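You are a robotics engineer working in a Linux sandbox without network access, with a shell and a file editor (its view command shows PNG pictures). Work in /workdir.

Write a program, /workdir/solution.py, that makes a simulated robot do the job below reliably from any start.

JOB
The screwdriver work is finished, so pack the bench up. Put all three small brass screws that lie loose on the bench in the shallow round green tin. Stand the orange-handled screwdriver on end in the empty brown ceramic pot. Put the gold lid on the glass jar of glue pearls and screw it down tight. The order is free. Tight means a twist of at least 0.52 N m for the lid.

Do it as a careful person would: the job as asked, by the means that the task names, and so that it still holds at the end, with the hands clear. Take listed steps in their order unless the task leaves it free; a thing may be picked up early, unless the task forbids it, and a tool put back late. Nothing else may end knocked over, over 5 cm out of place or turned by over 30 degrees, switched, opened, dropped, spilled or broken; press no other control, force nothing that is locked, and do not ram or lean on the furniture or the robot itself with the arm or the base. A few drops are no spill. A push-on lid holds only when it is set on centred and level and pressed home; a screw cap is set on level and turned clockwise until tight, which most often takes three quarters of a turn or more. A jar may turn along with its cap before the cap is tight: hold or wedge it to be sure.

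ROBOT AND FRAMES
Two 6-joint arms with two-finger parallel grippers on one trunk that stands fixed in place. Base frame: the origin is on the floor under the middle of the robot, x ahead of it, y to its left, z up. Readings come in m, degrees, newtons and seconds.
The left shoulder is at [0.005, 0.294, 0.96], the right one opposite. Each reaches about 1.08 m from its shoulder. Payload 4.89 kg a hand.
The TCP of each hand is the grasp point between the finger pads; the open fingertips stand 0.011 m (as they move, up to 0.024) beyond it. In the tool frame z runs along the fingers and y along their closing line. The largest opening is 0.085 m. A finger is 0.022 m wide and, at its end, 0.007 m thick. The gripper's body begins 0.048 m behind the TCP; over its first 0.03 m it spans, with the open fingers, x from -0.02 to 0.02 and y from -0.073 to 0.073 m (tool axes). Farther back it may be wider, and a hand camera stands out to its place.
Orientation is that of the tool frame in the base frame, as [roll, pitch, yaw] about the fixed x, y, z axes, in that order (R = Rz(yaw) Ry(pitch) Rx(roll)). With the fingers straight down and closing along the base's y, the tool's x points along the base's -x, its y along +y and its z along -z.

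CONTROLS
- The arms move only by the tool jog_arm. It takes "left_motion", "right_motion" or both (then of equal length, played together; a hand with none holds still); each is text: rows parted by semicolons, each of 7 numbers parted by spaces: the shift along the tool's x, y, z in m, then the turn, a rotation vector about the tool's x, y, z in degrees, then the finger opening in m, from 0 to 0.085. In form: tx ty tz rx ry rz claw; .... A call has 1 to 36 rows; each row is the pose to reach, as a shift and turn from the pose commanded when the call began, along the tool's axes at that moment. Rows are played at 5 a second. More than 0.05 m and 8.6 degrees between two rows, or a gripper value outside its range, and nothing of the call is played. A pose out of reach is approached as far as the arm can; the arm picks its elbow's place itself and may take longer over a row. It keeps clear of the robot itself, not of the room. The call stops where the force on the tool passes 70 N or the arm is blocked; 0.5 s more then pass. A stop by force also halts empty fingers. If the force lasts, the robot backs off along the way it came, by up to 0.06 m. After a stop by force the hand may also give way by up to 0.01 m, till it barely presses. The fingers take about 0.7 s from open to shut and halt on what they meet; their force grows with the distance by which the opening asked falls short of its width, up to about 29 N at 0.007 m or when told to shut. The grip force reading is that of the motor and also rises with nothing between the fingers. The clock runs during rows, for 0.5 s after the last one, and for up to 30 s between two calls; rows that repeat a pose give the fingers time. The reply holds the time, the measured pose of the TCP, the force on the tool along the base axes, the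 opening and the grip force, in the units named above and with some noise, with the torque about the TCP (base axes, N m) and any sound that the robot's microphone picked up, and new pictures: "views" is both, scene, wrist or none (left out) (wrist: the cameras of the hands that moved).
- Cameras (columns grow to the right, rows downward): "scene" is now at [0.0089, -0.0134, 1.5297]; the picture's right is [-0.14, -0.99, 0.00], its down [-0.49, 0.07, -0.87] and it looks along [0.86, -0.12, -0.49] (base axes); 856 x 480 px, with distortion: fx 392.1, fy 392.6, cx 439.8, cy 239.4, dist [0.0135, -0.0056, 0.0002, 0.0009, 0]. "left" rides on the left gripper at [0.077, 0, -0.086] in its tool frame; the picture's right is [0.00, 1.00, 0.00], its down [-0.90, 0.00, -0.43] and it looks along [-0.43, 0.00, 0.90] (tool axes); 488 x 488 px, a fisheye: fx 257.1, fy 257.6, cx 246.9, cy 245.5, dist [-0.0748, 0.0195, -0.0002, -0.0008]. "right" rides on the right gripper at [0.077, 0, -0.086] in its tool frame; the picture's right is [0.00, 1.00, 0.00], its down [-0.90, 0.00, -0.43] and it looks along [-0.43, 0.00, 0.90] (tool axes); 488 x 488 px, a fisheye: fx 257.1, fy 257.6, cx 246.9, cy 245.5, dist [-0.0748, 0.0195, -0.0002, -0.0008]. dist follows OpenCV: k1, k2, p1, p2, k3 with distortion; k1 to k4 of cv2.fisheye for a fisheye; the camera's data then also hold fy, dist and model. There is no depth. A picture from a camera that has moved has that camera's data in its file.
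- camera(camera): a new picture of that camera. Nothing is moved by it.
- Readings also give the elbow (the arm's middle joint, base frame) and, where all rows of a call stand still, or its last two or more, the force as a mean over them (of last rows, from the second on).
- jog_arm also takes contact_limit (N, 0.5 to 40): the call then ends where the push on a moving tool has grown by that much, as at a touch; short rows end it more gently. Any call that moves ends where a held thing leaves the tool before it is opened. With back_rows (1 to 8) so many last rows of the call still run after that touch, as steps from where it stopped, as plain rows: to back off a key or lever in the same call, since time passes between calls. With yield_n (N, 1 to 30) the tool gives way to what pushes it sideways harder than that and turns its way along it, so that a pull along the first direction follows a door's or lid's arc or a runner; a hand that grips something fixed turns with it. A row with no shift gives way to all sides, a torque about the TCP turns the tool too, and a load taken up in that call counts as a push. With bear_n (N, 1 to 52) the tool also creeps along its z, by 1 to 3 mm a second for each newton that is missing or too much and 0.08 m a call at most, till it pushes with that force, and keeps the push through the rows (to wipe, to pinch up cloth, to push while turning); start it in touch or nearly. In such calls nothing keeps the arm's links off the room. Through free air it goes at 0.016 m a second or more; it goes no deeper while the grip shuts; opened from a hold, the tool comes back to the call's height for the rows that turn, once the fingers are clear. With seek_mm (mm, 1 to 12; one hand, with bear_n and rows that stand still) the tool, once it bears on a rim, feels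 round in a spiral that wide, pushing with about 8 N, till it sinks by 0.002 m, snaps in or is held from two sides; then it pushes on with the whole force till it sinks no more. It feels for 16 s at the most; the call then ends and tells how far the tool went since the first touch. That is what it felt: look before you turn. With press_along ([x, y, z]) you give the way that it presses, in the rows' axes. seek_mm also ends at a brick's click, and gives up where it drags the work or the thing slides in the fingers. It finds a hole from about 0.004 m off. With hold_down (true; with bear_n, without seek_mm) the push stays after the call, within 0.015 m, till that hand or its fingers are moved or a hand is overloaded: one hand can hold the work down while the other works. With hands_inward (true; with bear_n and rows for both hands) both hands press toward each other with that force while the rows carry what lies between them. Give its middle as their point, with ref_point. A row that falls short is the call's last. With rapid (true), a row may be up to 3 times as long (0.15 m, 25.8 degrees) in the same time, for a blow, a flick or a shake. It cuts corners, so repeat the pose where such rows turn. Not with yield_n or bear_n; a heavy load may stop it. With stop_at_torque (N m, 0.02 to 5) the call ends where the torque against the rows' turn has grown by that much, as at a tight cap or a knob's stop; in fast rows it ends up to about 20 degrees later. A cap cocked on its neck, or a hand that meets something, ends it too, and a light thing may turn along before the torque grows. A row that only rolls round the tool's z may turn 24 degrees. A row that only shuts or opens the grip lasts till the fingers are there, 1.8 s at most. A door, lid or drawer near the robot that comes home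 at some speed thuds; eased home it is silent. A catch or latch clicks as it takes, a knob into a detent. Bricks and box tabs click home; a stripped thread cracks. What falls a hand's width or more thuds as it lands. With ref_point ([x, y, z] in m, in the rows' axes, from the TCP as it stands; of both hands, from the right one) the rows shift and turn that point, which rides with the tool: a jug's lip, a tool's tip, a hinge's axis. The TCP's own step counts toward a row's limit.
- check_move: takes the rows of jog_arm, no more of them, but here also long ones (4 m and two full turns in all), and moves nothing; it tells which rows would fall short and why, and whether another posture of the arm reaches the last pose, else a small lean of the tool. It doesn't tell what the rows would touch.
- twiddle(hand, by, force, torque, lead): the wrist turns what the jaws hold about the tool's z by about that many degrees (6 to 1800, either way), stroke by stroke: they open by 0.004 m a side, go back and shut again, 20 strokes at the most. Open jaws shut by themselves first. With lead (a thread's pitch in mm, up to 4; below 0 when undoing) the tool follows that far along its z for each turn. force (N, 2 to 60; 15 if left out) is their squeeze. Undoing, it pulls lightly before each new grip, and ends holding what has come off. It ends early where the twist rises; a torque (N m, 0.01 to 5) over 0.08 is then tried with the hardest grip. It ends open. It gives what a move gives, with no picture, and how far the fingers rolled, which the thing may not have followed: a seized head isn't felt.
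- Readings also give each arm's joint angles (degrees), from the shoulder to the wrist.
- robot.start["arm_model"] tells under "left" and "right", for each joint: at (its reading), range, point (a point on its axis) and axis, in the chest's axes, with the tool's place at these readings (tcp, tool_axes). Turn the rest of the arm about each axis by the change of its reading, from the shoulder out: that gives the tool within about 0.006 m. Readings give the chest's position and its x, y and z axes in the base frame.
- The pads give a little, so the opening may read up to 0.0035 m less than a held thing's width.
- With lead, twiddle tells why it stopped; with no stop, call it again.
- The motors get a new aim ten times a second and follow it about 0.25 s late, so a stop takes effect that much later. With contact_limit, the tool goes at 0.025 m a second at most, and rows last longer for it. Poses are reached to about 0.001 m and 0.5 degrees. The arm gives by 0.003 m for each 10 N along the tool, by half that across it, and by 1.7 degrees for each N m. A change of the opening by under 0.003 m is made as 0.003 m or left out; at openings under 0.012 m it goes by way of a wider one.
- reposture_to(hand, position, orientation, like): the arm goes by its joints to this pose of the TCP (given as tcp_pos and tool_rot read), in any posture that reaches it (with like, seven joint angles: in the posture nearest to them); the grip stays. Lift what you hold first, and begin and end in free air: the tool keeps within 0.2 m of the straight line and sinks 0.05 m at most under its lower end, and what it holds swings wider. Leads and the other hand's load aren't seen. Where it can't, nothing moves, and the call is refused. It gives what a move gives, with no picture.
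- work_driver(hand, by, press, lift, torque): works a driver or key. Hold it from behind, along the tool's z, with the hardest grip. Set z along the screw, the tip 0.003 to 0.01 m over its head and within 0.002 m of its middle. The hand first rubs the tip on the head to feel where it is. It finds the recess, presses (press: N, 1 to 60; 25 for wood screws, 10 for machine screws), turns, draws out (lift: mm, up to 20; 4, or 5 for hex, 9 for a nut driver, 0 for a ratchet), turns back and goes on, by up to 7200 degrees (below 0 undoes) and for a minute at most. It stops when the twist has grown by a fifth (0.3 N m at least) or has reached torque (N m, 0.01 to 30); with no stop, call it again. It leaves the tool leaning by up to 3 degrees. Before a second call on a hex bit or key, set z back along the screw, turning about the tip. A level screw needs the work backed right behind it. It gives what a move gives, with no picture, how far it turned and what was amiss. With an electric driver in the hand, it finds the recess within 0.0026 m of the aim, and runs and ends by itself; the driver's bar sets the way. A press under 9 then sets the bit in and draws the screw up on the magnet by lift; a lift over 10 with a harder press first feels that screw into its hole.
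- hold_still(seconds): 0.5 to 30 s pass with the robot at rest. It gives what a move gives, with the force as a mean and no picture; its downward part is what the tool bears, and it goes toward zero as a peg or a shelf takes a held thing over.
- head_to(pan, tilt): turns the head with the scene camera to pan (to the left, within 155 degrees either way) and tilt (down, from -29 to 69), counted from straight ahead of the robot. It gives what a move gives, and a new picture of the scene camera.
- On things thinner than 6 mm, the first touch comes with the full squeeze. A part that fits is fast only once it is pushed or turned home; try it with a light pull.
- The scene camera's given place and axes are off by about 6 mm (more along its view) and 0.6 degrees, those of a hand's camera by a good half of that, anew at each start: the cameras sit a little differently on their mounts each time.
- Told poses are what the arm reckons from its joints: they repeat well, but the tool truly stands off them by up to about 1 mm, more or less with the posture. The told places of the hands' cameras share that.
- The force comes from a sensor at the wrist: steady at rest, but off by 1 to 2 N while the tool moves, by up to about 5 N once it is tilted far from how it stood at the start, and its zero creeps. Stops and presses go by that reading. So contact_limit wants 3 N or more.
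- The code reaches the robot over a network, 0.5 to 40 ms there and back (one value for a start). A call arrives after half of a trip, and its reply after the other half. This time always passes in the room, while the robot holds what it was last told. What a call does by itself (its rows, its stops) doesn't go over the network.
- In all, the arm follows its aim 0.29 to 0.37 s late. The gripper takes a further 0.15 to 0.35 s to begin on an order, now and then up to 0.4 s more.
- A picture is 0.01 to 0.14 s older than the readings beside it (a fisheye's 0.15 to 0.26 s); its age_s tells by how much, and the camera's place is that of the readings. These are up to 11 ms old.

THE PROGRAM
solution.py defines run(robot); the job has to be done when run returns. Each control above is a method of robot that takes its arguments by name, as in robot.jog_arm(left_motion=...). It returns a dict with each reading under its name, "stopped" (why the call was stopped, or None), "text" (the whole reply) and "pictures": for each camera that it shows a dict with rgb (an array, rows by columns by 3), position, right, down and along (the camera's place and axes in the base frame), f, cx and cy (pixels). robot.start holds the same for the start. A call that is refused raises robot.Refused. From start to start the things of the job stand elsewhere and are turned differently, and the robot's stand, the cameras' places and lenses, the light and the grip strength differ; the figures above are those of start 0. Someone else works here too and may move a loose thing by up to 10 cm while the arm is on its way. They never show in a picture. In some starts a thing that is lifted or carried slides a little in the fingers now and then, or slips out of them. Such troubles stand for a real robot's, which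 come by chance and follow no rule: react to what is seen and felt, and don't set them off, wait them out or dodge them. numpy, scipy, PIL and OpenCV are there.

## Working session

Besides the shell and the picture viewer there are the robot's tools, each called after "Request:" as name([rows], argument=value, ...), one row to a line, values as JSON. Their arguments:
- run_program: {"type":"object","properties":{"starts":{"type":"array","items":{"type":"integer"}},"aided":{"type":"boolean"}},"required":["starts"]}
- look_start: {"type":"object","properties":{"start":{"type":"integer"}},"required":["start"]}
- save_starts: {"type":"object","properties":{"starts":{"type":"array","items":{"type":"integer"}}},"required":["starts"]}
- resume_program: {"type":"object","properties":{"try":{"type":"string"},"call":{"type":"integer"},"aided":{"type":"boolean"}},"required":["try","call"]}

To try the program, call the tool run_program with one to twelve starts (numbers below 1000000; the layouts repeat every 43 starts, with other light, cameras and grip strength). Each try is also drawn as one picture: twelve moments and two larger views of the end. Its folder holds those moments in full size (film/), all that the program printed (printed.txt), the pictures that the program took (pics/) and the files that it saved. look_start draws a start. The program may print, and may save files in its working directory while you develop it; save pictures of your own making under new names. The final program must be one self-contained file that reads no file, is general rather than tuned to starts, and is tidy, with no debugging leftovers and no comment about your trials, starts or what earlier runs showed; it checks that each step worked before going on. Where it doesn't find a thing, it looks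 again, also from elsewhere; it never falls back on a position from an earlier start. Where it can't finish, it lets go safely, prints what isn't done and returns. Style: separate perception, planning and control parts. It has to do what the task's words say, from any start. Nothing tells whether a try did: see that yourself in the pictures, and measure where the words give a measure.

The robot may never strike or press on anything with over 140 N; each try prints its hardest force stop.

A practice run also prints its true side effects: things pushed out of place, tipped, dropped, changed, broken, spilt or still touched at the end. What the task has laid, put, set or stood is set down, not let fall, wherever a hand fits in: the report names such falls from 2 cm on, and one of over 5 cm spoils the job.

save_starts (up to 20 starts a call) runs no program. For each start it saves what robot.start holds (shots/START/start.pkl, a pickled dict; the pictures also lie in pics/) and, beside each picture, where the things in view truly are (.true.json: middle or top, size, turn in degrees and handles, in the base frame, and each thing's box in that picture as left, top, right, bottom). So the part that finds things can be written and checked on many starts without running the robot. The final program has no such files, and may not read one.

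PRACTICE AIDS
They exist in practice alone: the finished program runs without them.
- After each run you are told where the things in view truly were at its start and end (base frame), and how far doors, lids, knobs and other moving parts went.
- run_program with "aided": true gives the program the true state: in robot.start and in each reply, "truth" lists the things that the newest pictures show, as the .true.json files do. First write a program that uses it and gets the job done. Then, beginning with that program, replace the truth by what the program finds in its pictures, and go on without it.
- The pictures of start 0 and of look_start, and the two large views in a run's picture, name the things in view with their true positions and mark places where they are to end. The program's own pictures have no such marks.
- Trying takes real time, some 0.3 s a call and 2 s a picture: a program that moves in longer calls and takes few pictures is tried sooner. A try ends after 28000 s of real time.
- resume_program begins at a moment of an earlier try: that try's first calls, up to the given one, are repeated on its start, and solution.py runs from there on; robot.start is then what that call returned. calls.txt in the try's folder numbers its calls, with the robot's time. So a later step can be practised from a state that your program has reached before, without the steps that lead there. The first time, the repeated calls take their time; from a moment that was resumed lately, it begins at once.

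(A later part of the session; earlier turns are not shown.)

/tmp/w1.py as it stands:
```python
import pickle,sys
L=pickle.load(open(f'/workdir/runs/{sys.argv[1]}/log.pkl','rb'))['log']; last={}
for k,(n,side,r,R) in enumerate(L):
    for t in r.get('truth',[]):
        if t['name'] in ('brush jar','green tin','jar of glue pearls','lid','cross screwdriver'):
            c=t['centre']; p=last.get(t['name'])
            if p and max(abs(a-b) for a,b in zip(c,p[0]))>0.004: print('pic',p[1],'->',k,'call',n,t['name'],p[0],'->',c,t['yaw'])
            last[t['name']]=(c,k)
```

```bash
cd /workdir && cat src/60_worker.py src/70_job.py; cat dev/trace.py; cat dev/lib.py
```

```text
STATIONS = {"left": ((0.68, 0.37, -30), (0.86, 0.27, -110), (0.68, 0.15, 20), (0.86, 0.04, 110)),
            "right": ((0.68, -0.52, 30), (0.86, -0.43, 110), (0.68, -0.30, -20), (0.86, -0.20, -110),
                      (0.68, -0.07, 30))}
STATION_SHIFTS = ((0.0, 0.0), (0.02, 0.05), (0.03, -0.05), (-0.03, 0.02))
SURVEY_HEIGHT = 0.27
JAR_WEIGHT = 2.1
PINCH_TRIES = 4
LEAST_TURN, MOST_TURN = 150.0, 450.0


class Worker:
    """The robot's skills. Each checks its own outcome and draws back before it reports trouble."""

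    def __init__(self, robot):
        rig = Rig(robot)
        self.hands = [Hand(rig, side) for side in ("left", "right")]
        self.bench = Bench()
        self.planner = Planner(self.bench, self.hands)
        self.surveys, self.lifted = 0, Counter()

    def go(self, hand, pose, but=()):
        hand.follow(self.planner.route(hand, pose, but))

    def park(self, but=None):
        for hand in self.hands:
            if hand is not but and np.abs(hand.joints - PARKED).max() > 10.0:
                self.go(hand, hand.arm.poses(PARKED if hand.wrist > 0 else SIDEWAYS))
                if hand.wrist < 0:
                    hand.reposture(PARKED)

    def survey(self):
        """Looks the whole bench over, from other places each time, and models it anew."""
        shift, views = STATION_SHIFTS[self.surveys % len(STATION_SHIFTS)], []
        height = SURVEY_HEIGHT + (0.06 if self.lifted[DRIVER.name] else 0.0)
        for hand in self.hands:
            self.park(but=hand)
            hand.opening = OPEN
            for x, y, heading in STATIONS[hand.side]:
                cost, pose = self.planner.vantage(hand, np.array([x + shift[0], y + shift[1], 0.0]), height, heading)
                if cost < np.inf:
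                    self.go(hand, pose)
                    views.append(hand.look())
        self.park()
        if not self.surveys:
            self.bench.calibrate(views)
        self.surveys += 1
        self.bench.find_things(views, self.lifted)

    def inspect(self, thing, hand=None):
        """Looks down on a thing from close by and corrects its place; returns the view."""
        height = max(0.2, thing.kind.height + 0.15)
        vantages = {each: self.planner.vantage(each, thing.place, height) for each in ([hand] if hand else self.hands)}
        if not hand:
            hand = min(vantages, key=lambda each: vantages[each][0])
            self.park(but=hand)
        if vantages[hand][0] == np.inf:
            raise Trouble(f"there is no way to look at the {thing.kind.name}")
        hand.opening = OPEN
        self.go(hand, vantages[hand][1])
        view = hand.look()
        self.bench.relocate(thing, view)
        return view

    def _hover_over(self, thing, goals):
        """Brings a hand over the thing, going by what its own camera sees; returns it and its grasp."""
        looked, hidden = None, False
        for _ in range(5):
            plan = self.planner.transfer(thing, goals)
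            if not plan:
                raise OutOfReach(f"no hand can take the {thing.kind.name} where it belongs")
            hand, grasp = plan
            hover = backed(grasp.pose, HOVER)
            length, angle = pose_gap(hand.pose, hover)
            ready = hand is looked and (hidden or length < 0.015 and angle < 15.0)
            self.park(but=hand)
            hand.opening = float(grasp.opening)
            self.go(hand, hover)
            if ready:
                return hand, grasp
            try:
                self.bench.relocate(thing, hand.look())
            except Trouble:
                self.inspect(thing, hand)
                hidden = True
            looked = hand
        raise Trouble(f"the {thing.kind.name} shows in another place at each look")

    def _close_on(self, hand, thing, grasp):
        on_bench = thing.kind is SCREW
        hand.feel(backed(grasp.pose, -0.004 * on_bench))
        if (grasp.pose[:3, 3] - hand.pose[:3, 3]) @ grasp.pose[:3, 2] > 0.0035:
            self.planner.shun(grasp, 3.0)
            raise Trouble(f"the fingers met something on their way to the {thing.kind.name}")
        if on_bench:
            rise_of_lower_finger = (grasp.opening - grasp.width) / 2 * abs(grasp.pose[2, 1])
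            hand.move(shifted(hand.pose, -rise_of_lower_finger * UP))
            hand.pinch()
        else:
            hand.settle(grasp.pose)
            hand.grip(grasp.width, thing.kind.name)

    def pick(self, thing, goals):
        """Takes the thing up in a grasp that suits the goals; returns the hand."""
        for tries_left in reversed(range(PINCH_TRIES if thing.kind is SCREW else 1)):
            hand, grasp = self._hover_over(thing, goals)
            try:
                self._close_on(hand, thing, grasp)
                break
            except Trouble:
                self.planner.shun(grasp, 1.0)
                hand.set_opening(float(grasp.opening))
                hand.move(backed(hand.pose, HOVER))
                if not tries_left:
                    raise
        gripped = shifted(hand.pose, grasp.pose[:3, 1] * ((grasp.pose - hand.pose)[:3, 3] @ grasp.pose[:3, 1]))
        hand.load = Load(thing, np.linalg.inv(gripped) @ thing.frame, hand.width, hand.pose)
        self.lifted[thing.kind.name] += 1
        hand.move(backed(hand.pose, 0.015 if thing.kind.name == JAR.name else 0.028), 0.008)
        return hand

    def place(self, hand, goals_now):
        """Carries the load to the best of its goals, looks at the target again and sets the load down."""
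        goals = goals_now()
        target = goals.target and goals.target.kind
        if target:
            hover = shifted(self.planner.release(hand, goals), goals.rise * UP)
            self.go(hand, self.planner.peek(hand, hover))
            view = hand.look()
            if target is POT and not butt_shows(hand.pose @ hand.load.local, view):
                raise Trouble("the screwdriver has shifted in the fingers")
            self.bench.relocate(goals.target, view)
            goals = goals_now()
        pose = self.planner.release(hand, goals)
        self.go(hand, shifted(pose, goals.rise * UP), (goals.target,))
        if target is JAR:
            self.seat_lid(hand, pose)
        else:
            self.lower(hand, pose, goals.rise, goals.leeway)
        if target is POT and butt_shows(hand.pose @ hand.load.local, hand.look()):
            hand.move(shifted(pose, goals.rise * UP))
            raise Trouble("the screwdriver has missed the pot")
        hand.load.thing.frame = hand.pose @ hand.load.local
        hand.let_go()

    @staticmethod
    def lower(hand, pose, rise, leeway):
        """Lowers the load from `rise` above the pose until it touches, which it must do within `leeway`."""
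        hand.settle(shifted(pose, rise * UP))
        if not hand.feel(shifted(pose, -0.015 * UP)) or hand.pose[2, 3] - pose[2, 3] > leeway:
            hand.move(shifted(pose, rise * UP))
            raise Trouble(f"the {hand.load.thing.kind.name} did not come to rest at the height where it should")

    @staticmethod
    def seat_lid(hand, pose):
        """Feels the lid onto the neck, where it proves its seat by taking up the jar's weight.

        While it lands on the rim instead, the torque tells on which side the neck lies.
        """
        above = shifted(pose, 0.015 * UP)
        hand.move(above)
        hand.settle(above)
        free_force, free_torque = hand.sense()
        for _ in range(10):
            if not hand.feel(shifted(above, -0.028 * UP)):
                break
            hand.press(TOUCH)
            landed, toward_neck = hand.pose, np.cross(UP, hand.sense()[1] - free_torque) + 1e-9 * FORWARD
            hand.move(shifted(landed, 0.0045 * UP))
            if free_force[2] - hand.sense()[0][2] > 0.6 * JAR_WEIGHT and hand.feel(shifted(landed, -0.004 * UP)):
                return
            above = make_pose(at_height(landed[:3, 3], above[2, 3]) + 0.002 * unit(toward_neck), above[:3, :3])
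            hand.move(above)
            hand.settle(above)
            free_torque = hand.sense()[1]
        hand.move(above)
        raise Trouble("the lid does not find its seat on the jar")

    def carry(self, thing, goals_now):
        """Takes the thing to one of its goals, by way of the bench's middle if no one hand can."""
        try:
            hand = self.pick(thing, goals_now())
        except OutOfReach:
            places = self.planner.free_places(thing, 0.11 if thing.kind is DRIVER else 0.06)
            if not places:
                raise
            middle = sorted(places, key=lambda place: apart(place, (0.7, 0.0)))[:3]
            halfway = bench_goals(middle, np.arange(0.0, 360.0, 30.0))
            self.place(self.pick(thing, halfway), lambda: halfway)
            hand = self.pick(thing, goals_now())
        self.place(hand, goals_now)

    def take_hold(self, capping, jar):
        """Grips the jar from the side, while the other hand's camera makes sure of its place."""
        holder = capping.holder
        self.park()
        holder.opening = OPEN
        holder.reposture(SIDEWAYS)
        planned = jar.place.copy()
        self.go(holder, backed(capping.hold, HOLD_HOVER))
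        self.inspect(jar, capping.turner)
        hold = shifted(capping.hold, jar.place - planned)
        holder.settle(backed(hold, HOLD_HOVER))
        if holder.feel(hold):
            raise Trouble("the fingers met something on their way to the jar")
        holder.grip(2 * JAR.radius - 0.001, "jar")

    def screw_down(self, capping, jar):
        """Runs the lid down stroke by stroke, then tightens it until the twist is measured to be enough."""
        turner = capping.turner
        self.inspect(jar, turner)
        start = make_pose(jar.place + (LID_SEAT + LID_GRIP - 0.002) * UP, tool_axes(capping.heading))
        turner.opening = 0.08
        self.go(turner, backed(start, HOVER))
        turner.settle(backed(start, HOVER))
        try:
            if turner.feel(start):
                raise Trouble("the fingers met something on their way to the lid")
            turned, snug = 0.0, False
            while not snug and turned < MOST_TURN:
                self._regrip(turner, start)
                snug = turner.spin(capping.sweep)
                turned += roll_between(start, turner.pose)
            if not LEAST_TURN < turned < MOST_TURN:
                self._take_lid_off(turner, jar)
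                raise Trouble("the lid does not run in its thread")
            for _ in range(2):
                self._regrip(turner, start)
                if turner.wrench(capping.sweep) > ENOUGH_TWIST:
                    return
            raise Trouble("the lid does not get tight")
        finally:
            if not turner.load:
                turner.set_opening(REGRIP_OPENING)
                turner.move(backed(turner.pose, HOVER))

    @staticmethod
    def _regrip(turner, start):
        if turner.opening == SHUT:
            turner.set_opening(REGRIP_OPENING)
            turner.move(start)
        turner.settle(start)
        turner.grip(2 * LID.radius - 0.001, "lid")

    def _take_lid_off(self, turner, jar):
        """Undoes the lid and lifts it, to be put back on a bare spot of the bench."""
        lid = Thing(LID, level_pose(jar.place + LID_SEAT * UP, 0.0))
        places = self.planner.free_places(lid, 0.07)[:6]
        if places and turner.unscrew(MOST_TURN + 180.0):
            turner.load = Load(lid, np.linalg.inv(turner.pose) @ level_pose(
                turner.pose[:3, 3] - LID_GRIP * UP, 0.0), turner.width, turner.pose)
            turner.move(backed(turner.pose, 0.02))
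            spot = self.planner.release(turner, bench_goals(places, np.arange(0.0, 360.0, 30.0)))
            turner.load = replace(turner.load, taken_at=spot)

    @staticmethod
    def give_up_hold(holder):
        holder.set_opening(OPEN)
        holder.move(backed(holder.pose, HOLD_HOVER), 0.008)

    def put_back(self, hand):
        """Returns the load to where it was taken up, or failing that sets it down on the spot."""
        try:
            way = self.planner.route(hand, shifted(hand.load.taken_at, 0.025 * UP))
            if not hand.follow(way, contact_limit=3 * TOUCH):
                self.lower(hand, hand.load.taken_at, 0.025, 0.025)
                hand.let_go()
        finally:
            if hand.load:
                hand.let_go(lower_first=True)

    def empty_hands(self):
        for hand in self.hands:
            if hand.load:
                self.put_back(hand)


# ======================================================================================
# The job
# ======================================================================================

SCREW_COUNT = 3
MOST_FAILURES = 8


class Job:
    """The three parts of the job, each of which can be taken up again after trouble."""

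    def __init__(self, robot):
        self.worker = Worker(robot)
        self.bench, self.planner = self.worker.bench, self.worker.planner
        self.tried_places = []
        self.jar_home = None
        self.lid_is_tight = False

    def the(self, kind):
        for thing in self.bench.all_of(kind):
            return thing
        raise Trouble(f"the {kind.name} was not found")

    def next_screw(self):
        """The best sighting of a screw, those tried before coming last; a doubtful one is looked at first."""
        for screw in sorted(self.bench.all_of(SCREW), key=lambda thing: -thing.fit + 0.1 * sum(
                apart(thing.place, place) < 0.01 for place in self.tried_places)):
            try:
                if screw.doubtful:
                    self.worker.inspect(screw)
            except Trouble:
                self.bench.things.remove(screw)
                continue
            self.tried_places.append(screw.place)
            return screw
        raise Trouble("no further screw was found")

    def pack_screws(self):
        tin = self.the(TIN)
        while True:
            count, taken = screws_in(tin, self.worker.inspect(tin))
            if min(count, self.worker.lifted[SCREW.name]) >= SCREW_COUNT:
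                return
            screw = self.next_screw()
            self.worker.carry(screw, lambda: tin_goals(tin, taken))
            self.bench.things.remove(screw)

    def move_jar(self, jar, place):
        if apart(jar.place, place) > 0.015:
            self.worker.carry(jar, lambda: bench_goals([place]))

    def seal_jar(self):
        jar = self.the(JAR)
        if not self.lid_is_tight:
            self.worker.park()
            place = self.planner.work_place(jar, self.bench.all_of(LID))
            if not self.worker.lifted[JAR.name]:
                self.jar_home = jar.place.copy()
            self.move_jar(jar, place)
            if jar.kind is not SHUT_JAR:
                lid = self.the(LID)
                self.worker.carry(lid, lambda: jar_goals(jar))
                self.bench.things.remove(lid)
                jar.kind = SHUT_JAR
            capping = self.planner.capping(jar)
            if not capping:
                raise Trouble("the hands cannot both work on the jar where it stands")
            try:
                self.worker.take_hold(capping, jar)
                self.worker.screw_down(capping, jar)
                self.lid_is_tight = True
            finally:
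                if capping.holder.wrist < 0:
                    self.worker.give_up_hold(capping.holder)
            self.worker.park()
        self.move_jar(jar, self.jar_home)

    def stand_driver(self):
        pot = self.the(POT)
        if pot.kind is FULL_POT:
            return
        driver = self.the(DRIVER)
        self.worker.carry(driver, lambda: pot_goals(pot))
        self.bench.things.remove(driver)
        pot.kind = FULL_POT
        hand = min(self.worker.hands, key=lambda each: apart(each.pose[:3, 3], pot.place))
        if not collar_shows(pot, [hand.look()]):
            raise Trouble("the screwdriver does not show in the pot")

    def run(self):
        undone = {self.pack_screws: "the screws are not all in the tin",
                  self.seal_jar: "the lid is not screwed tight on the jar",
                  self.stand_driver: "the screwdriver does not stand in the pot"}
        failures, up_to_date = Counter(), False
        while undone:
            step = min(undone, key=lambda each: failures[each] // 4)
            if failures[step] >= MOST_FAILURES:
                break
            try:
                if not up_to_date:
                    self.worker.empty_hands()
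                    self.worker.survey()
                step()
                up_to_date = True
                del undone[step]
            except Trouble as trouble:
                print(f"Trouble: {trouble}.")
                failures[step] += 1
                up_to_date = False
        try:
            self.worker.empty_hands()
            self.worker.park()
        except Trouble as trouble:
            print(f"Trouble: {trouble}.")
        for complaint in undone.values():
            print(f"Not done: {complaint}.")


def run(robot):
    Job(robot).run()


# ---- development tracing (not part of the final program)
import pickle, time, functools, traceback
_LOG = []; _TRUTH = {}; _T0 = time.process_time()
_NAMES = {'green tin': 'tin', 'brush jar': 'pot', 'jar of glue pearls': 'jar', 'lid': 'lid', 'cross screwdriver': 'screwdriver', 'spare capstan': 'screw'}
_file = open('trace.txt', 'w')
def _say(*a):
    print(*a, file=_file, flush=True)
def _desc(T):
    y, l, r = Rotation.from_matrix(T[:3, :3]).as_euler('xyz', degrees=True)[::-1]
    return '(%.4f %.4f %.4f h%d l%d r%d)' % (T[0, 3], T[1, 3], T[2, 3] - 0.935, round(wrap(y - 180)), round(l), round(wrap(180 - r)))
_N = [0]; _JOB = []; _RIG = []
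_call = Rig.call
def _traced_call(self, control, **k):
    _N[0] += 1; _RIG[:] = [self]
    r = _call(self, control, **k)
    side = k.get('hand') or k.get('camera') or ('left' if 'left_motion' in k else 'right')
    extra = ' '.join(l for l in r['text'].split('\n') if ': [' not in l and not l.startswith(('time', 'left_', 'right_', 'taken')))[:150]
    if control == 'camera':
        _LOG.append((_N[0], side, r, dict(self.readings, pictures=None)))
        _TRUTH.clear()
        for t in r.get('truth', []):
            if t['name'] in _NAMES: _TRUTH.setdefault(_NAMES[t['name']], []).append(t)
        _say('   ', _N[0], 'camera', side, 'pic', len(_LOG) - 1)
        for h in _JOB[0].worker.hands:
            if h.load and h.side == side:
                _LOG[-1][3]['load'] = (h.load.thing.kind.name, h.load.local)
                F = h.pose @ h.load.local; k_ = h.load.thing.kind
                mid = transform(F, [[0, 0, k_.axis_height if isinstance(k_, Long) else k_.height / 2]])[0]
                for t in sorted(_TRUTH.get(k_.name, []), key=lambda t: np.linalg.norm(t['centre'] - mid))[:1]:
                    _say('  LOAD', k_.name, 'pic', len(_LOG) - 1, 'true-expected in tool mm', (h.pose[:3, :3].T @ (t['centre'] - mid) * 1e3).round(), 'tilt', t['tilt'])
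    elif control != 'hold_still':
        R = self.readings
        T = make_pose(R[side + '_tcp_pos'], Rotation.from_euler('xyz', R[side + '_tool_rot'], degrees=True).as_matrix())
        _say('   ', _N[0], '%.0fs' % R['time'], side[0], control[:3], len(k.get(side + '_motion', '').split(';')), ''.join(x[0] for x in k if x not in (side + '_motion',)), _desc(T), 'w%.4f' % R[side + '_width'], R[side + '_contact_force'], 'g%.0f' % R[side + '_grip_force'], 'Tz', R[side + '_torque'][2], extra)
    return r
Rig.call = _traced_call
def _err(thing):
    c = _TRUTH.get(thing.kind.name)
    txt = '%s (%.4f %.4f h%d) fit %.2f' % (thing.kind.name, *thing.place[:2], thing.heading, thing.fit)
    if not c: return txt
    t = min(c, key=lambda t: apart(t['centre'], thing.place))
    return txt + ' err (%.0f %.0f) z%.3f yaw%+.0f tilt%d' % (*((thing.place[:2] - t['centre'][:2]) * 1e3), t['centre'][2] - 0.935, wrap(thing.heading - t['yaw']), t['tilt'])
def _wrap(cls, name, after=None):
    f = getattr(cls, name)
    @functools.wraps(f)
    def g(*a, **k):
        _say(name, *[x.kind.name for x in a if isinstance(x, Thing)], 'cpu %.0f' % (time.process_time() - _T0))
        try:
            r = f(*a, **k)
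        except Trouble as e:
            _say('!!', name, e, {n: [(t['centre'], t['tilt']) for t in v] for n, v in _TRUTH.items()} if name == 'relocate' else ''); raise
        if after: _say('  ->', after(r, *a))
        return r
    setattr(cls, name, g)
_wrap(Bench, 'relocate', lambda r, s, t, *a: _err(t))
_wrap(Bench, 'find_things', lambda r, s, *a: 'level %.4f edge %.3f\n     ' % (s.level, s.edge) + '\n     '.join(map(_err, s.things)))
_wrap(Planner, 'transfer', lambda r, *a: r and '%s %s o%.3f cost %.1f' % (r[0].side, _desc(r[1].pose), r[1].opening, r[1].cost))
_wrap(Planner, 'capping', lambda r, *a: r and '%s %s t%d/%d cost %.1f' % (r.holder.side, _desc(r.hold), r.heading, r.sweep, r.cost))
_wrap(Hand, 'wrench', lambda r, *a: r)
for _n in ('pick', 'place', 'inspect', 'take_hold', 'screw_down', 'survey', 'put_back'): _wrap(Worker, _n)
_wrap(Hand, 'sense', lambda r, *a: r.round(2).tolist())
_orange = orange_area
def orange_area(p, r, v):
    x = _orange(p, r, v)
    _say('  ORANGE %s %.0f %.2f' % ('butt' if r < 0.02 else 'collar', x[0] * 1e6, x[1]))
    return x
for _n in ('pack_screws', 'seal_jar', 'stand_driver'): _wrap(Job, _n)
_screws_in = screws_in
def screws_in(tin, view):
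    r = _screws_in(tin, view); _say('  TIN count', r[0], 'area %.0f' % (len(r[1]) * 5 * 0.25), 'pic', len(_LOG) - 1); return r
def run(robot):
    job = Job(robot); _JOB.append(job)
    try:
        job.run()
    except Exception:
        print(traceback.format_exc())
    finally:
        pickle.dump(dict(log=_LOG, mounts={h.side: h.lens.mount for h in job.worker.hands}, level=job.bench.level, edge=job.bench.edge, relief=job.bench.relief), open('log.pkl', 'wb'))
        print('calls', _N[0], 'time', _RIG[0].readings['time'], 'cpu %.0f' % (time.process_time() - _T0))
import glob,pickle,sys,time
src=''.join(open(f).read() for f in sorted(glob.glob('/workdir/src/*.py')))
if 'class Trouble' not in src: src='class Trouble(Exception): pass\n'+src
open('/tmp/sol_all.py','w').write(src)
exec(compile(src,'/tmp/sol_all.py','exec'))
STARTS=sorted(int(f.split('/')[-1][:-4]) for f in glob.glob('/workdir/dev/data/*.pkl'))
def load(i):
    d=pickle.load(open(f'/workdir/dev/data/{i}.pkl','rb')); L={}; V=[]
    V.append(None)
    for s,p,T in d['views'][1:]:
        L.setdefault(s,Lens(p)); v=View(p,L[s],OPEN); v.side=s; v.rgb=p['rgb']; V.append(v)
    tr={}
    for t in d['truth']: tr.setdefault(t['name'],[]).append(t)
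    return V[0],V[1:],tr,d['off']
def topdown(a):
    return np.ascontiguousarray(a[::-1,::-1])
def save(img,name='/workdir/dev/v.png'):
    cv2.imwrite(name,np.clip(img,0,255).astype('u1')[...,::-1] if img.ndim==3 else np.clip(img,0,255).astype('u1'))
def loadc(i):
    sc,V,tr,off=load(i); z,a,b=pickle.load(open('/workdir/dev/mounts.pkl','rb'))[i]
    V[0].lens.mount=a; V[-1].lens.mount=b
    return sc,V,tr,off,z
class FakeHand:
    def __init__(s,side):
        s.side=side; s.arm=Arm(pickle.load(open('/workdir/shots/0/start.pkl','rb')),side); s.joints=PARKED.copy(); s.opening=s.width=OPEN; s.load=None; s.wrist=1
    @property
    def pose(s): return s.arm.poses(s.joints)
KINDS={'green tin':TIN,'brush jar':POT,'jar of glue pearls':JAR,'lid':LID,'cross screwdriver':DRIVER,'spare capstan':SCREW}
LAYOUTS=[i for i in STARTS if i<100]
def world(i):
    B=Bench(); B.level,B.edge,B.relief=pickle.load(open(f'/workdir/dev/benches/{i}.pkl','rb'))
    for t in pickle.load(open(f'/workdir/dev/data/{i}.pkl','rb'))['truth']:
        if t['name'] in KINDS: B.things.append(Thing(KINDS[t['name']],level_pose(at_height(t['centre'],B.level),t['yaw'])))
    H=[FakeHand('left'),FakeHand('right')]
    return B,H,Planner(B,H)
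def describe(T):
    y,l,r=Rotation.from_matrix(T[:3,:3]).as_euler('xyz',degrees=True)[::-1]
    return 'h%d l%d r%d'%(wrap(y-180),round(l),round(wrap(180-r)))
```

```bash
cd /workdir && cat dev/tr.sh; python3 /tmp/w1.py 025_start14; dev/tr.sh 025_start14 1 80 170 | head -150; ls runs/025_start14 runs/025_start14/film
```

```text
#!/bin/bash
# tr.sh run first_call last_call
awk -v a=$2 -v b=$3 '{ if (match($0,/^    [0-9]+ /)) n=$1+0; if (n>=a && n<=b) print }' /workdir/runs/$1/trace.txt | grep -v ' cpu [0-9]*$' | sed 's/stopped in row/STOP/; s/the force on the tool changed.*/touch/; s/; the commanded.*//' | cut -c1-${4:-170}
pic 8 -> 9 call 23 brush jar [0.772, -0.252, 0.977] -> [0.827, -0.204, 0.977] -98.0
pic 9 -> 10 call 25 brush jar [0.827, -0.204, 0.977] -> [0.834, -0.198, 0.977] -98.0
pic 10 -> 11 call 34 brush jar [0.834, -0.198, 0.977] -> [0.889, -0.337, 0.977] -61.0
pic 30 -> 31 call 109 lid [0.82, 0.2, 0.942] -> [0.744, 0.019, 1.064] -90.0
pic 31 -> 32 call 150 lid [0.744, 0.019, 1.064] -> [0.739, 0.067, 1.042] -80.0
pic 34 -> 35 call 195 cross screwdriver [0.791, -0.086, 0.95] -> [0.9, -0.344, 1.139] 22.0
pic 35 -> 36 call 198 cross screwdriver [0.9, -0.344, 1.139] -> [0.89, -0.334, 1.041] 30.0
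pic 36 -> 37 call 201 cross screwdriver [0.89, -0.334, 1.041] -> [0.884, -0.331, 1.04] 125.0
    1 6s r jog 15  (0.4167 -0.6165 0.3198 h0 l0 r0) w0.0853 [0.3, 0.1, 0.2] g0 Tz -0.01 
    2 10s l jog 17  (0.7466 0.3321 0.1836 h-30 l0 r0) w0.0853 [0.9, -0.8, 0.0] g0 Tz -0.01 
    3 camera left pic 0
    4 14s l jog 15  (0.8328 0.1973 0.1841 h-110 l0 r0) w0.0853 [0.4, 0.6, -0.3] g0 Tz 0.01 
    5 camera left pic 1
    6 19s l jog 22  (0.7527 0.1766 0.1844 h20 l0 r0) w0.0853 [0.9, 0.4, -0.4] g0 Tz 0.01 
    7 camera left pic 2
    8 24s l jog 17  (0.8409 0.0938 0.1698 h110 l-12 r0) w0.0853 [1.2, 0.2, -0.2] g0 Tz -0.02 
    9 camera left pic 3
    10 29s l jog 23  (0.4186 0.6177 0.3202 h0 l0 r0) w0.0853 [0.4, -1.0, 0.1] g0 Tz -0.01 
    11 32s r jog 14  (0.7466 -0.4813 0.1841 h30 l0 r0) w0.0853 [-0.3, -0.1, 0.8] g0 Tz -0.02 
    12 camera right pic 4
    13 36s r jog 15  (0.8330 -0.3576 0.1832 h110 l0 r0) w0.0853 [-0.1, -0.2, 0.2] g0 Tz -0.01 
    14 camera right pic 5
    15 42s r jog 22  (0.7530 -0.3265 0.1837 h-20 l0 r0) w0.0853 [0.3, 0.4, 0.9] g0 Tz -0.02 
    16 camera right pic 6
    17 46s r jog 16  (0.8333 -0.2719 0.1844 h-110 l0 r0) w0.0853 [-0.5, 0.0, -0.1] g0 Tz -0.01 
    18 camera right pic 7
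    19 51s r jog 23  (0.7481 -0.0313 0.1841 h30 l0 r0) w0.0853 [0.2, 0.0, -0.5] g0 Tz -0.01 
    20 camera right pic 8
    21 56s r jog 23  (0.4193 -0.6173 0.3216 h0 l0 r0) w0.0853 [0.0, -0.3, 0.2] g0 Tz -0.01 
  -> level 0.9343 edge 0.680
     tin (0.7536 -0.3897 h0) fit 0.77 err (-0 0) z0.010 yaw-70 tilt0
     pot (0.7714 -0.2515 h0) fit 0.92 err (-1 0) z0.042 yaw+92 tilt0
     jar (0.7366 0.0670 h0) fit 0.65 err (-1 0) z0.054 yaw+137 tilt0
     lid (0.8183 0.2002 h0) fit 0.70 err (-2 0) z0.007 yaw+90 tilt0
     screwdriver (0.7900 -0.0855 h-10) fit 0.49 err (-1 1) z0.015 yaw-3 tilt0
     screw (0.7860 -0.1540 h-173) fit 0.76 err (-1 1) z0.005 yaw+0 tilt0
     screw (0.7820 -0.0160 h149) fit 0.68 err (-1 1) z0.005 yaw+1 tilt0
     screw (0.8840 -0.2120 h60) fit 0.47 err (1 4) z0.005 yaw-5 tilt0
    22 88s r jog 19  (0.7813 -0.3177 0.1140 h70 l0 r0) w0.0853 [0.1, 0.3, 0.0] g0 Tz -0.02 
    23 camera right pic 9
  -> tin (0.7536 -0.3898 h0) fit 0.85 err (-0 0) z0.010 yaw-70 tilt0
  TIN count 0 area 0 pic 9
  -> right (0.7764 -0.1550 0.0241 h6 l-8 r0) o0.028 cost 0.4
    24 93s r jog 16  (0.7840 -0.1543 0.0824 h6 l-8 r0) w0.0283 [-0.2, -0.4, 0.5] g0 Tz -0.02 
    25 camera right pic 10
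  -> screw (0.7865 -0.1540 h-173) fit 0.90 err (-1 1) z0.005 yaw+0 tilt0
  -> right (0.7769 -0.1550 0.0241 h6 l-8 r0) o0.028 cost 0.1
    26 95s r jog 4  (0.7851 -0.1545 0.0838 h6 l-8 r0) w0.0283 [0.1, -0.3, 0.6] g0 Tz -0.02 
    27 100s r jog 23 c (0.7767 -0.1546 0.0249 h6 l-8 r0) w0.0283 [-0.5, -0.1, 1.2] g0 Tz -0.02 STOP 22 (right hand): touch
    28 101s r jog 2  (0.7767 -0.1547 0.0249 h6 l-8 r0) w0.0279 [-0.2, 0.1, 0.8] g0 Tz -0.01 
    29 103s r jog 3  (0.7767 -0.1547 0.0252 h6 l-8 r0) w0.0225 [-0.3, -0.6, 1.1] g1 Tz -0.02 
    30 104s r jog 3  (0.7768 -0.1550 0.0253 h6 l-8 r0) w0.0164 [-0.1, -0.7, 2.9] g0 Tz 0.0 
    31 106s r jog 3  (0.7769 -0.1553 0.0252 h6 l-8 r0) w0.0105 [0.0, -1.3, 2.7] g38 Tz -0.01 
    32 108s r jog 5  (0.7807 -0.1542 0.0523 h6 l-8 r0) w0.0105 [0.1, 0.3, -0.2] g38 Tz -0.02 
    33 112s r jog 21  (0.8083 -0.3901 0.0593 h0 l-8 r0) w0.0105 [-0.2, -0.4, 0.0] g38 Tz -0.02 
    34 camera right pic 11
  LOAD screw pic 11 true-expected in tool mm [-1.  0. -2.] tilt 5
  -> tin (0.7538 -0.3891 h0) fit 0.92 err (-0 1) z0.010 yaw-70 tilt0
    35 114s r jog 6  (0.7588 -0.3894 0.0592 h0 l-8 r0) w0.0105 [0.0, 0.0, 0.4] g39 Tz -0.02 
    36 117s r jog 19 c (0.7592 -0.3887 0.0292 h0 l-8 r0) w0.0105 [-0.3, 0.2, 1.5] g39 Tz -0.01 STOP 11 (right hand): touch
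    37 119s r jog 3  (0.7592 -0.3887 0.0292 h0 l-8 r0) w0.0221 [0.1, 0.1, 0.5] g0 Tz -0.01 
    38 121s r jog 9  (0.7678 -0.3886 0.0888 h0 l-8 r0) w0.0221 [0.2, -0.3, -0.3] g0 Tz -0.02 
    39 124s r jog 8  (0.8298 -0.4021 0.1130 h-10 l0 r0) w0.0848 [0.0, 0.1, 0.8] g0 Tz -0.02 
    40 camera right pic 12
  -> tin (0.7534 -0.3894 h0) fit 0.86 err (-1 1) z0.010 yaw-70 tilt0
  TIN count 1 area 139 pic 12
  -> right (0.7742 -0.0115 0.0228 h-20 l0 r0) o0.028 cost 0.7
    41 129s r jog 18  (0.7736 -0.0120 0.0829 h-20 l0 r0) w0.0283 [0.0, -0.2, 0.4] g0 Tz -0.01 
    42 camera right pic 13
  -> screw (0.7820 -0.0155 h148) fit 0.97 err (-1 1) z0.005 yaw-1 tilt0
  -> right (0.7737 -0.0105 0.0241 h-22 l-8 r0) o0.028 cost 0.6
    43 132s r jog 5  (0.7814 -0.0131 0.0834 h-22 l-8 r0) w0.0283 [-0.1, -0.1, 0.0] g0 Tz -0.02 
    44 137s r jog 23 c (0.7743 -0.0114 0.0248 h-22 l-8 r0) w0.0283 [0.2, 0.3, 1.3] g0 Tz 0.0 STOP 22 (right hand): touch
    45 138s r jog 2  (0.7743 -0.0114 0.0249 h-22 l-8 r0) w0.0283 [0.0, 0.2, 0.9] g0 Tz -0.02 
    46 140s r jog 3  (0.7743 -0.0113 0.0252 h-22 l-8 r0) w0.0225 [-0.2, 0.4, 1.5] g0 Tz 0.0 
    47 142s r jog 3  (0.7740 -0.0114 0.0254 h-22 l-8 r0) w0.0155 [-0.3, -0.3, 1.1] g0 Tz -0.01 
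    48 143s r jog 3  (0.7741 -0.0111 0.0254 h-21 l-8 r0) w0.0105 [0.4, 1.2, 3.3] g38 Tz 0.0 
    49 145s r jog 5  (0.7774 -0.0125 0.0523 h-22 l-8 r0) w0.0105 [0.0, 0.1, -0.1] g39 Tz -0.02 
    50 150s r jog 21  (0.8496 -0.2609 0.0968 h-88 l-5 r0) w0.0105 [0.1, 0.5, 0.0] g39 Tz -0.01 
    51 155s r jog 21  (0.7053 -0.4167 0.0590 h-150 l-8 r0) w0.0105 [-0.3, 0.1, 0.2] g39 Tz -0.01 
    52 camera right pic 14
  LOAD screw pic 14 true-expected in tool mm [-1. -1. -2.] tilt 1
  -> tin (0.7533 -0.3897 h0) fit 0.90 err (-1 0) z0.010 yaw-70 tilt0
    53 157s r jog 6  (0.7479 -0.3923 0.0591 h-150 l-8 r0) w0.0105 [-0.2, 0.0, 0.4] g39 Tz -0.02 
    54 159s r jog 19 c (0.7479 -0.3914 0.0357 h-150 l-8 r0) w0.0105 [0.7, 0.2, 0.9] g39 Tz -0.03 STOP 7 (right hand): touch
    55 160s r jog 3  (0.7478 -0.3915 0.0360 h-150 l-8 r0) w0.0216 [0.3, 0.6, 0.6] g0 Tz -0.03 
    56 163s r jog 9  (0.7408 -0.3959 0.0956 h-150 l-8 r0) w0.0216 [0.4, 0.6, 0.2] g0 Tz -0.03 
    57 166s r jog 8  (0.6865 -0.4283 0.1126 h-150 l0 r0) w0.0853 [0.2, 0.2, 0.7] g0 Tz -0.02 
    58 camera right pic 15
  -> tin (0.7535 -0.3898 h0) fit 0.82 err (-1 0) z0.010 yaw-70 tilt0
  TIN count 2 area 292 pic 15
    59 170s r jog 13  (0.8709 -0.2884 0.1137 h-100 l0 r0) w0.0853 [0.2, -0.1, 0.1] g0 Tz -0.02 
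    60 camera right pic 16
!! relocate the screw does not show where it was expected {'screw': [([0.77, -0.389, 0.944], 9), ([0.906, -0.247, 0.939], 62), ([0.739, -0.395, 0.944], 9)], 'tin': [([0.7
!! inspect the screw does not show where it was expected 
!! pack_screws no further screw was found 
    61 175s r jog 21  (0.4179 -0.6181 0.3179 h0 l0 r0) w0.0853 [0.1, 0.5, 0.2] g0 Tz -0.01 
    62 180s l jog 16  (0.7668 0.3813 0.1830 h-30 l0 r0) w0.0853 [0.5, 0.1, -0.5] g0 Tz 0.01 
    63 camera left pic 17
    64 184s l jog 15  (0.8533 0.2484 0.1839 h-110 l0 r0) w0.0853 [0.4, 0.3, -0.9] g0 Tz 0.0 
    65 camera left pic 18
    66 189s l jog 22  (0.7729 0.2262 0.1838 h20 l0 r0) w0.0853 [1.1, -0.2, -0.4] g0 Tz -0.01 
    67 camera left pic 19
    68 194s l jog 17  (0.8606 0.1438 0.1693 h110 l-12 r0) w0.0853 [0.9, 0.1, -0.8] g0 Tz -0.01 
    69 camera left pic 20
    70 199s l jog 23  (0.4162 0.6156 0.3192 h0 l0 r0) w0.0853 [0.5, -0.3, -1.1] g0 Tz 0.01 
    71 203s r jog 15  (0.7669 -0.4318 0.1845 h30 l0 r0) w0.0853 [-0.3, 0.1, 0.6] g0 Tz -0.01 
    72 camera right pic 21
    73 207s r jog 15  (0.8541 -0.3085 0.1834 h110 l0 r0) w0.0853 [-0.4, -0.1, 0.0] g0 Tz -0.01 
    74 camera right pic 22
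    75 213s r jog 22  (0.7724 -0.2765 0.1834 h-20 l0 r0) w0.0853 [0.0, 0.2, 0.5] g0 Tz -0.03 
    76 camera right pic 23
    77 218s r jog 18  (0.8409 -0.2157 0.1833 h-120 l0 r0) w0.0853 [0.0, 0.2, 0.8] g0 Tz -0.02 
    78 camera right pic 24
    79 224s r jog 25  (0.7501 0.0077 0.1827 h30 l0 r0) w0.0853 [-0.1, -0.4, 0.3] g0 Tz -0.01 
    80 camera right pic 25
runs/025_start14:
calls.txt
film
film.png
log.pkl
pics
printed.txt
solution.py
trace.txt

runs/025_start14/film:
00_0s.png
01_29s.png
02_51s.png
03_101s.png
04_121s.png
05_155s.png
06_189s.png
07_259s.png
08_310s.png
09_384s.png
10_450s.png
11_538s.png
```

```bash
cd /workdir && ls runs | tr '\n' ' '; echo; grep -l "slipped" runs/*/printed.txt; for f in $(grep -l "slipped" runs/*/trace.txt); do echo == $f; grep -B4 -A1 "left the tool" $f | cut -c1-260 | head -30; done
```

```text
003_start0 004_start0 005_start0 006_start0 007_start0 008_start0 009_start0 010_start2 010_start3 011_start0 011_start1 011_start10 011_start11 011_start12 011_start14 011_start15 011_start16 011_start4 011_start5 011_start7 011_start8 012_start17 012_start18 012_start20 012_start21 012_start22 012_start23 012_start25 012_start27 012_start28 012_start29 013_start0 013_start1 013_start15 013_start2 013_start21 013_start23 013_start28 013_start29 013_start4 013_start5 014_start1 015_start0 015_start12 015_start2 015_start3 015_start4 015_start5 016_start12 017_start3 018_start3 019_start12 020_start1 020_start25 021_start1 022_start12 022_start28 022_start3 022_start5 022_start6 022_start9 023_start1 023_start25 024_start17 024_start21 024_start28 024_start5 025_start14 025_start17 025_start21 025_start5 
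runs/015_start2/printed.txt
runs/024_start28/printed.txt
== runs/015_start2/trace.txt
    26 94s r jog 4  (0.8791 -0.1344 0.0866 h105 l-8 r-5) w0.0276 [-0.2, -0.1, -0.4] Tz 0.01 
    27 100s r jog 23 c (0.8857 -0.1410 0.0265 h105 l-8 r-5) w0.0276 [0.3, 0.3, 0.9] Tz 0.02 stopped in row 23 (right hand): the force on the tool changed by as much as was asked; the commanded pose now lies on the row's line, as far along as 
    28 101s r jog 2  (0.8856 -0.1407 0.0275 h105 l-8 r-5) w0.0276 [0.2, 0.7, 0.4] Tz 0.02 
    29 102s r jog 3  (0.8856 -0.1407 0.0275 h105 l-8 r-5) w0.0103 [-0.1, 0.2, 0.4] Tz 0.03 
    30 104s r jog 5  (0.8822 -0.1377 0.0550 h105 l-8 r-5) w0.0000 [-0.2, -0.1, -0.5] Tz 0.0 stopped in row 5 (right hand): the held thing left the tool; the commanded pose is now the measured one
!! pick the screw slipped out of the fingers 
== runs/024_start28/trace.txt
    30 105s r jog 3  (0.8375 0.0534 0.0262 h83 l16 r0) w0.0236 [-1.8, 1.3, 3.2] g1 Tz 0.02 
    31 106s r jog 3  (0.8379 0.0528 0.0266 h83 l16 r0) w0.0180 [0.1, 1.3, 3.1] g0 Tz 0.03 
    32 107s r jog 3  (0.8376 0.0533 0.0267 h83 l16 r0) w0.0104 [-1.1, 0.0, 3.2] g1 Tz 0.0 
    33 109s r jog 3  (0.8375 0.0533 0.0267 h83 l16 r0) w0.0104 [-0.4, 1.2, 2.7] g22 Tz 0.01 
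    34 111s r jog 5  (0.8371 0.0457 0.0518 h83 l16 r0) w0.0000 [-0.1, 0.8, -0.2] g14 Tz 0.02 stopped in row 5 (right hand): the held thing left the tool; the commanded pose is now the measured one
    35 113s r jog 3  (0.8371 0.0456 0.0519 h83 l16 r0) w0.0220 [-0.1, 0.8, 0.3] g0 Tz 0.02 
```

```bash
cd /workdir && cat /tmp/w1.py; cat /tmp/c1.py; cat dev/brief.py; cat dev/pics.py
```

```text
import pickle,sys
L=pickle.load(open(f'/workdir/runs/{sys.argv[1]}/log.pkl','rb'))['log']; last={}
for k,(n,side,r,R) in enumerate(L):
    for t in r.get('truth',[]):
        if t['name'] in ('brush jar','green tin','jar of glue pearls','lid','cross screwdriver'):
            c=t['centre']; p=last.get(t['name'])
            if p and max(abs(a-b) for a,b in zip(c,p[0]))>0.004: print('pic',p[1],'->',k,'call',n,t['name'],p[0],'->',c,t['yaw'])
            last[t['name']]=(c,k)
exec(open('/workdir/dev/lib.py').read())
import re
for run in sorted(glob.glob('/workdir/runs/02[2-9]_*/log.pkl')+glob.glob('/workdir/runs/015_*/log.pkl')+glob.glob('/workdir/runs/014_*/log.pkl')):
    d=pickle.load(open(run,'rb')); B=Bench(); B.level,B.edge=d['level'],d['edge']; out=[]
    lines=open(run.replace('log.pkl','trace.txt')).read().split('\n'); pic=None
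    for l in lines:
        m=re.search(r'camera \w+ pic (\d+)',l)
        if m: pic=int(m.group(1))
        m=re.match(r'  -> screw \(([-\d.]+) ([-\d.]+) h[-\d]+\) fit ([\d.]+)',l)
        if m:
            n,side,r,R=d['log'][pic]; p=r['pictures'][side]; L=Lens(p); L.mount=d['mounts'][side]; v=View(p,L,R[side+'_width']); c=np.array([float(m.group(1)),float(m.group(2)),B.level])
            f=B.sight([v],SCREW,c,0.03); T=[t for t in r.get('truth',[]) if 'capstan' in t['name']]
            e=min([apart(t['centre'],f[0].place) for t in T]+[1]) if f else 1
            out.append('%s>%.2f%s'%(m.group(3),f[0].fit if f else 0,'' if e<0.0035 else '[%.0f]'%(e*1e3)))
    print(run.split('/')[-2],' '.join(out))
import sys,glob,re
for d in sorted(glob.glob(f'/workdir/runs/{sys.argv[1]}*'),key=lambda d:int(d.split('start')[-1])):
    print('==',d.split('/')[-1]); last=''; out=[]; pic=''; call=''
    for l in open(d+'/trace.txt'):
        l=l.rstrip()
        m=re.match(r'    (\d+) ',l)
        if m: call=m.group(1)
        if 'camera' in l: pic=l.split()[-1]
        if l.startswith('!!'):
            msg=l.split(' ',2)[2]
            if not last.startswith('!!') : out.append(f'\n  !! call {call} pic {pic}: '+msg[:330]+'\n  ')
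        elif l.startswith('  LOAD'):
            v=[abs(float(x)) for x in re.search(r'\[(.*)\]',l).group(1).split()]
            if max(v)>(6 if 'driver' in l else 2.5) or ('driver' not in l and 'screw' not in l and int(l.split()[-1])>1): out.append(l.strip().replace('true-expected in tool mm','')+';')
        elif l.startswith('  TIN'): out.append('tin%s/%s;'%(l.split()[2],l.split()[4]))
        elif l.startswith('  ->') and last.startswith('transfer') and 'cost' in l:
            if float(l.split()[-1])>1.5: out.append('%s %s c%s;'%(last.split()[1][-6:],' '.join(l.split()[5:8]).rstrip(')'),l.split()[-1]))
        elif l.startswith('  ->') and last.startswith('relocate'):
            m=re.search(r'fit ([\d.]+)(?: err \((\S+) (\S+)\))?',l); e=max(abs(float(m.group(2))),abs(float(m.group(3)))) if m.group(2) else 0
            if e>(6 if 'driver' in l else 3) or float(m.group(1))<0.55: out.append('%s p%s fit%s e%d;'%(l.split()[1],pic,m.group(1),e))
        elif l.startswith('  ->') and re.fullmatch(r'  -> [\d.]+',l): out.append('twist %.2f;'%float(l.split()[-1]))
        elif l.startswith('  ORANGE'): out.append('%s%s;'%(l.split()[1][0],l.split()[2]))
        elif ' bh (' in l: out.append('seat%s;'%l.split()[8][2:])
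        elif l.startswith('pick jar'): out.append('move jar;')
        last=l
    g=[int(x) for x in re.findall(r' g(\d+) Tz',open(d+'/trace.txt').read())]
    print('  '+' '.join(out),'grip',max(g,default=0))
import sys,pickle,cv2,numpy as np
run=sys.argv[1]; cols=int(sys.argv[2]); L=pickle.load(open(f'/workdir/runs/{run}/log.pkl','rb'))['log']; ims=[]
for a in sys.argv[3:]:
    k,*crop=a.split(':'); n,side,r,_=L[int(k)]; im=r['pictures'][side]['rgb'][...,::-1].copy()
    if crop:
        x,y,h=map(int,crop[0].split(',')); im=cv2.resize(im[max(y-h,0):y+h,max(x-h,0):x+h],(488,488),interpolation=cv2.INTER_CUBIC)
    cv2.putText(im,k,(5,20),0,0.6,(0,255,255),2); ims.append(im)
while len(ims)%cols: ims.append(ims[0]*0)
cv2.imwrite('/workdir/dev/v.png',np.vstack([np.hstack(ims[i:i+cols]) for i in range(0,len(ims),cols)]))
```

```bash
cd /workdir && grep -h "left the tool" runs/*/trace.txt | cut -c1-150; grep -l "left the tool" runs/*/trace.txt; grep -c "" runs/*/printed.txt | head -0; for r in 015_start3 017_start3 018_start3 022_start3; do echo == $r; cat runs/$r/printed.txt | head -12; done; nproc; free -g
```

```text
    30 104s r jog 5  (0.8822 -0.1377 0.0550 h105 l-8 r-5) w0.0000 [-0.2, -0.1, -0.5] Tz 0.0 stopped in row 5 (right hand): the held thing left the too
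    168 570s l jog 5  (0.7819 0.0597 0.1042 h-90 l6 r0) w0.0568 [-1.0, -0.4, 3.3] Tz 0.01 stopped in row 5 (left hand): the held thing left the tool; 
!! set_down the left arm was stopped: stopped in row 5 (left hand): the held thing left the tool; the commanded pose is now the measured one 
!! place the left arm was stopped: stopped in row 5 (left hand): the held thing left the tool; the commanded pose is now the measured one 
!! seal_jar the left arm was stopped: stopped in row 5 (left hand): the held thing left the tool; the commanded pose is now the measured one 
    34 111s r jog 5  (0.8371 0.0457 0.0518 h83 l16 r0) w0.0000 [-0.1, 0.8, -0.2] g14 Tz 0.02 stopped in row 5 (right hand): the held thing left the to
runs/015_start2/trace.txt
runs/015_start5/trace.txt
runs/024_start28/trace.txt
== 015_start3
Trouble: the lid did not come to rest at the height where it should.
Trouble: the lid did not come to rest at the height where it should.
Trouble: the lid did not come to rest at the height where it should.
Trouble: the lid did not come to rest at the height where it should.
Trouble: the lid did not come to rest at the height where it should.
Trouble: the lid did not come to rest at the height where it should.
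Trouble: the lid did not come to rest at the height where it should.
Trouble: the lid did not come to rest at the height where it should.
Not done: the lid is not screwed tight on the jar.
calls 357 time 1115.0 cpu 275
== 017_start3
(0, 0) [ 0.1 -0.1] z 0.1296 0.1295 F [-0.2 -0.3  4.2] T [ 0.   -0.1   0.01] lever [24.  0.] [-0.8 -0.1  0.6]
(1, 0) [ 1.4 -0.2] z 0.1295 0.1278 F [ 0.2 -0.7  0.2] T [ 0.06 -0.04  0.02] lever [ 80. 120.] [ 0.  -0.3  0.6]
(2, 0) [ 1.9 -0.4] z 0.1210 0.1210 F [0.5 0.1 3.2] T [-0.02  0.04  0.01] lever [-12.  -6.] [-0.1  0.   1.3]
(3, 0) [3.3 0.6] z 0.1213 0.1211 F [-0.1  0.7  4.1] T [-0.05 -0.01  0.01] lever [  2. -12.] [0.  0.4 0.5]
(-1, 0) [-1.3  0.5] z 0.1211 0.1210 F [0.  0.  4.3] T [ 0.04  0.01 -0.01] lever [-2.  9.] [ 0.1 -0.2  0.7]
(-2, 0) [-1.9 -0.6] z 0.1210 0.1210 F [-0.6  0.2  4.8] T [ 0.02 -0.06  0.01] lever [12.  4.] [-0.1  0.   0.9]
(0, 1) [0.1 1.2] z 0.1210 0.1210 F [-0.1  0.1  4.6] T [0.   0.02 0.03] lever [-4.  0.] [0.  0.1 0.9]
(0, 2) [0.6 1.5] z 0.1209 0.1209 F [-0.2  0.6  4.1] T [-0.06 -0.03  0.02] lever [  7. -15.] [-0.2  0.5  0.2]
(0, 3) [0.  3.3] z 0.1211 0.1211 F [-0.2  0.6  4.4] T [-0.04  0.    0.01] lever [-0. -9.] [-0.2  0.5  0.5]
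(0, 4) [0.3 4.1] z 0.1211 0.1210 F [-0.4  0.1  4.6] T [ 0.03 -0.02  0.03] lever [4. 7.] [-0.3 -0.2  0.6]
(0, 5) [0.7 4.8] z 0.1212 0.1211 F [0.1 0.8 4.2] T [-0.06  0.03  0.03] lever [ -7. -14.] [0.2 0.6 0.6]
(0, -1) [ 0.2 -0.8] z 0.1210 0.1210 F [-0.2  0.   4.8] T [ 0.01  0.   -0.02] lever [-0.  2.] [-0.1 -0.3  1.4]
== 018_start3
(-1, 0) [-1.7  0. ] z 0.1296 0.1293 F [-0.2 -0.3  2.4] T [ 0.01 -0.12 -0.01] lever [50.  4.] [-0.4 -0.4  0.7]
(-3, 0) [-3.6 -0.2] z 0.1296 0.1295 F [-0.2  0.1  2.6] T [-0.02 -0.09  0.02] lever [35. -8.] [-0.5  0.1  0.6]
(-6, 0) [-6.1 -0.2] z 0.1295 0.1294 F [-0.8  0.2  4.1] T [ 0.01 -0.09  0.01] lever [22.  2.] [-0.3 -0.2  0.8]
(-9, 0) [-8.7 -1. ] z 0.1297 0.1296 F [-0.2  0.   2.8] T [ 0.   -0.06 -0.01] lever [21.  0.] [-0.2  0.1  0.9]
(2, 4) [2.  4.4] z 0.1295 0.1294 F [0.3 0.2 4.6] T [-0.06  0.02  0.  ] lever [ -4. -13.] [0.2 0.2 1.3]
(2, 7) [2.8 6.6] z 0.1293 0.1292 F [-0.3  0.3  3.7] T [-0.05 -0.06  0.  ] lever [ 16. -14.] [-0.4  0.2  1.7]
(2, -4) [ 1.5 -3.9] z 0.1294 0.1293 F [-0.1 -0.1  2.8] T [ 0.06 -0.04  0.01] lever [14. 21.] [-0.2 -0.6  0.5]
(2, -8) [ 2.5 -7.6] z 0.1295 0.1295 F [ 0.2 -0.4  4.4] T [ 0.1   0.02 -0.02] lever [-5. 23.] [-0.1 -0.3  1. ]
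(7, 0) [ 6.8 -0.1] z 0.1294 0.1294 F [0.9 1.1 3. ] T [-0.17  0.13  0.01] lever [-43. -57.] [0.5 1.  0.7]
(10, 0) [10.1  0.1] z 0.1294 0.1294 F [0.6 0.2 2.5] T [-0.04  0.08 -0.01] lever [-32. -16.] [0.5 0.  0.7]
(6, 4) [6.7 3.7] z 0.1294 0.1294 F [ 0.1 -0.2  3.9] T [ 0.01  0.08 -0.02] lever [-21.   3.] [ 0.  -0.5  0.6]
(-1, -3) [-1.2 -2.9] z 0.1296 0.1295 F [-0.7  0.   2.8] T [ 0.01 -0.17  0.01] lever [61.  4.] [-0.6 -0.3  0.6]
== 022_start3
Trouble: no hand can take the jar where it belongs.
Trouble: no hand can take the jar where it belongs.
Trouble: no hand can take the jar where it belongs.
Trouble: no hand can take the jar where it belongs.
calls 312 time 938.6 cpu 266
2
               total        used        free      shared  buff/cache   available
Mem:               3           0           3           0           0           3
Swap:              0           0           0
```

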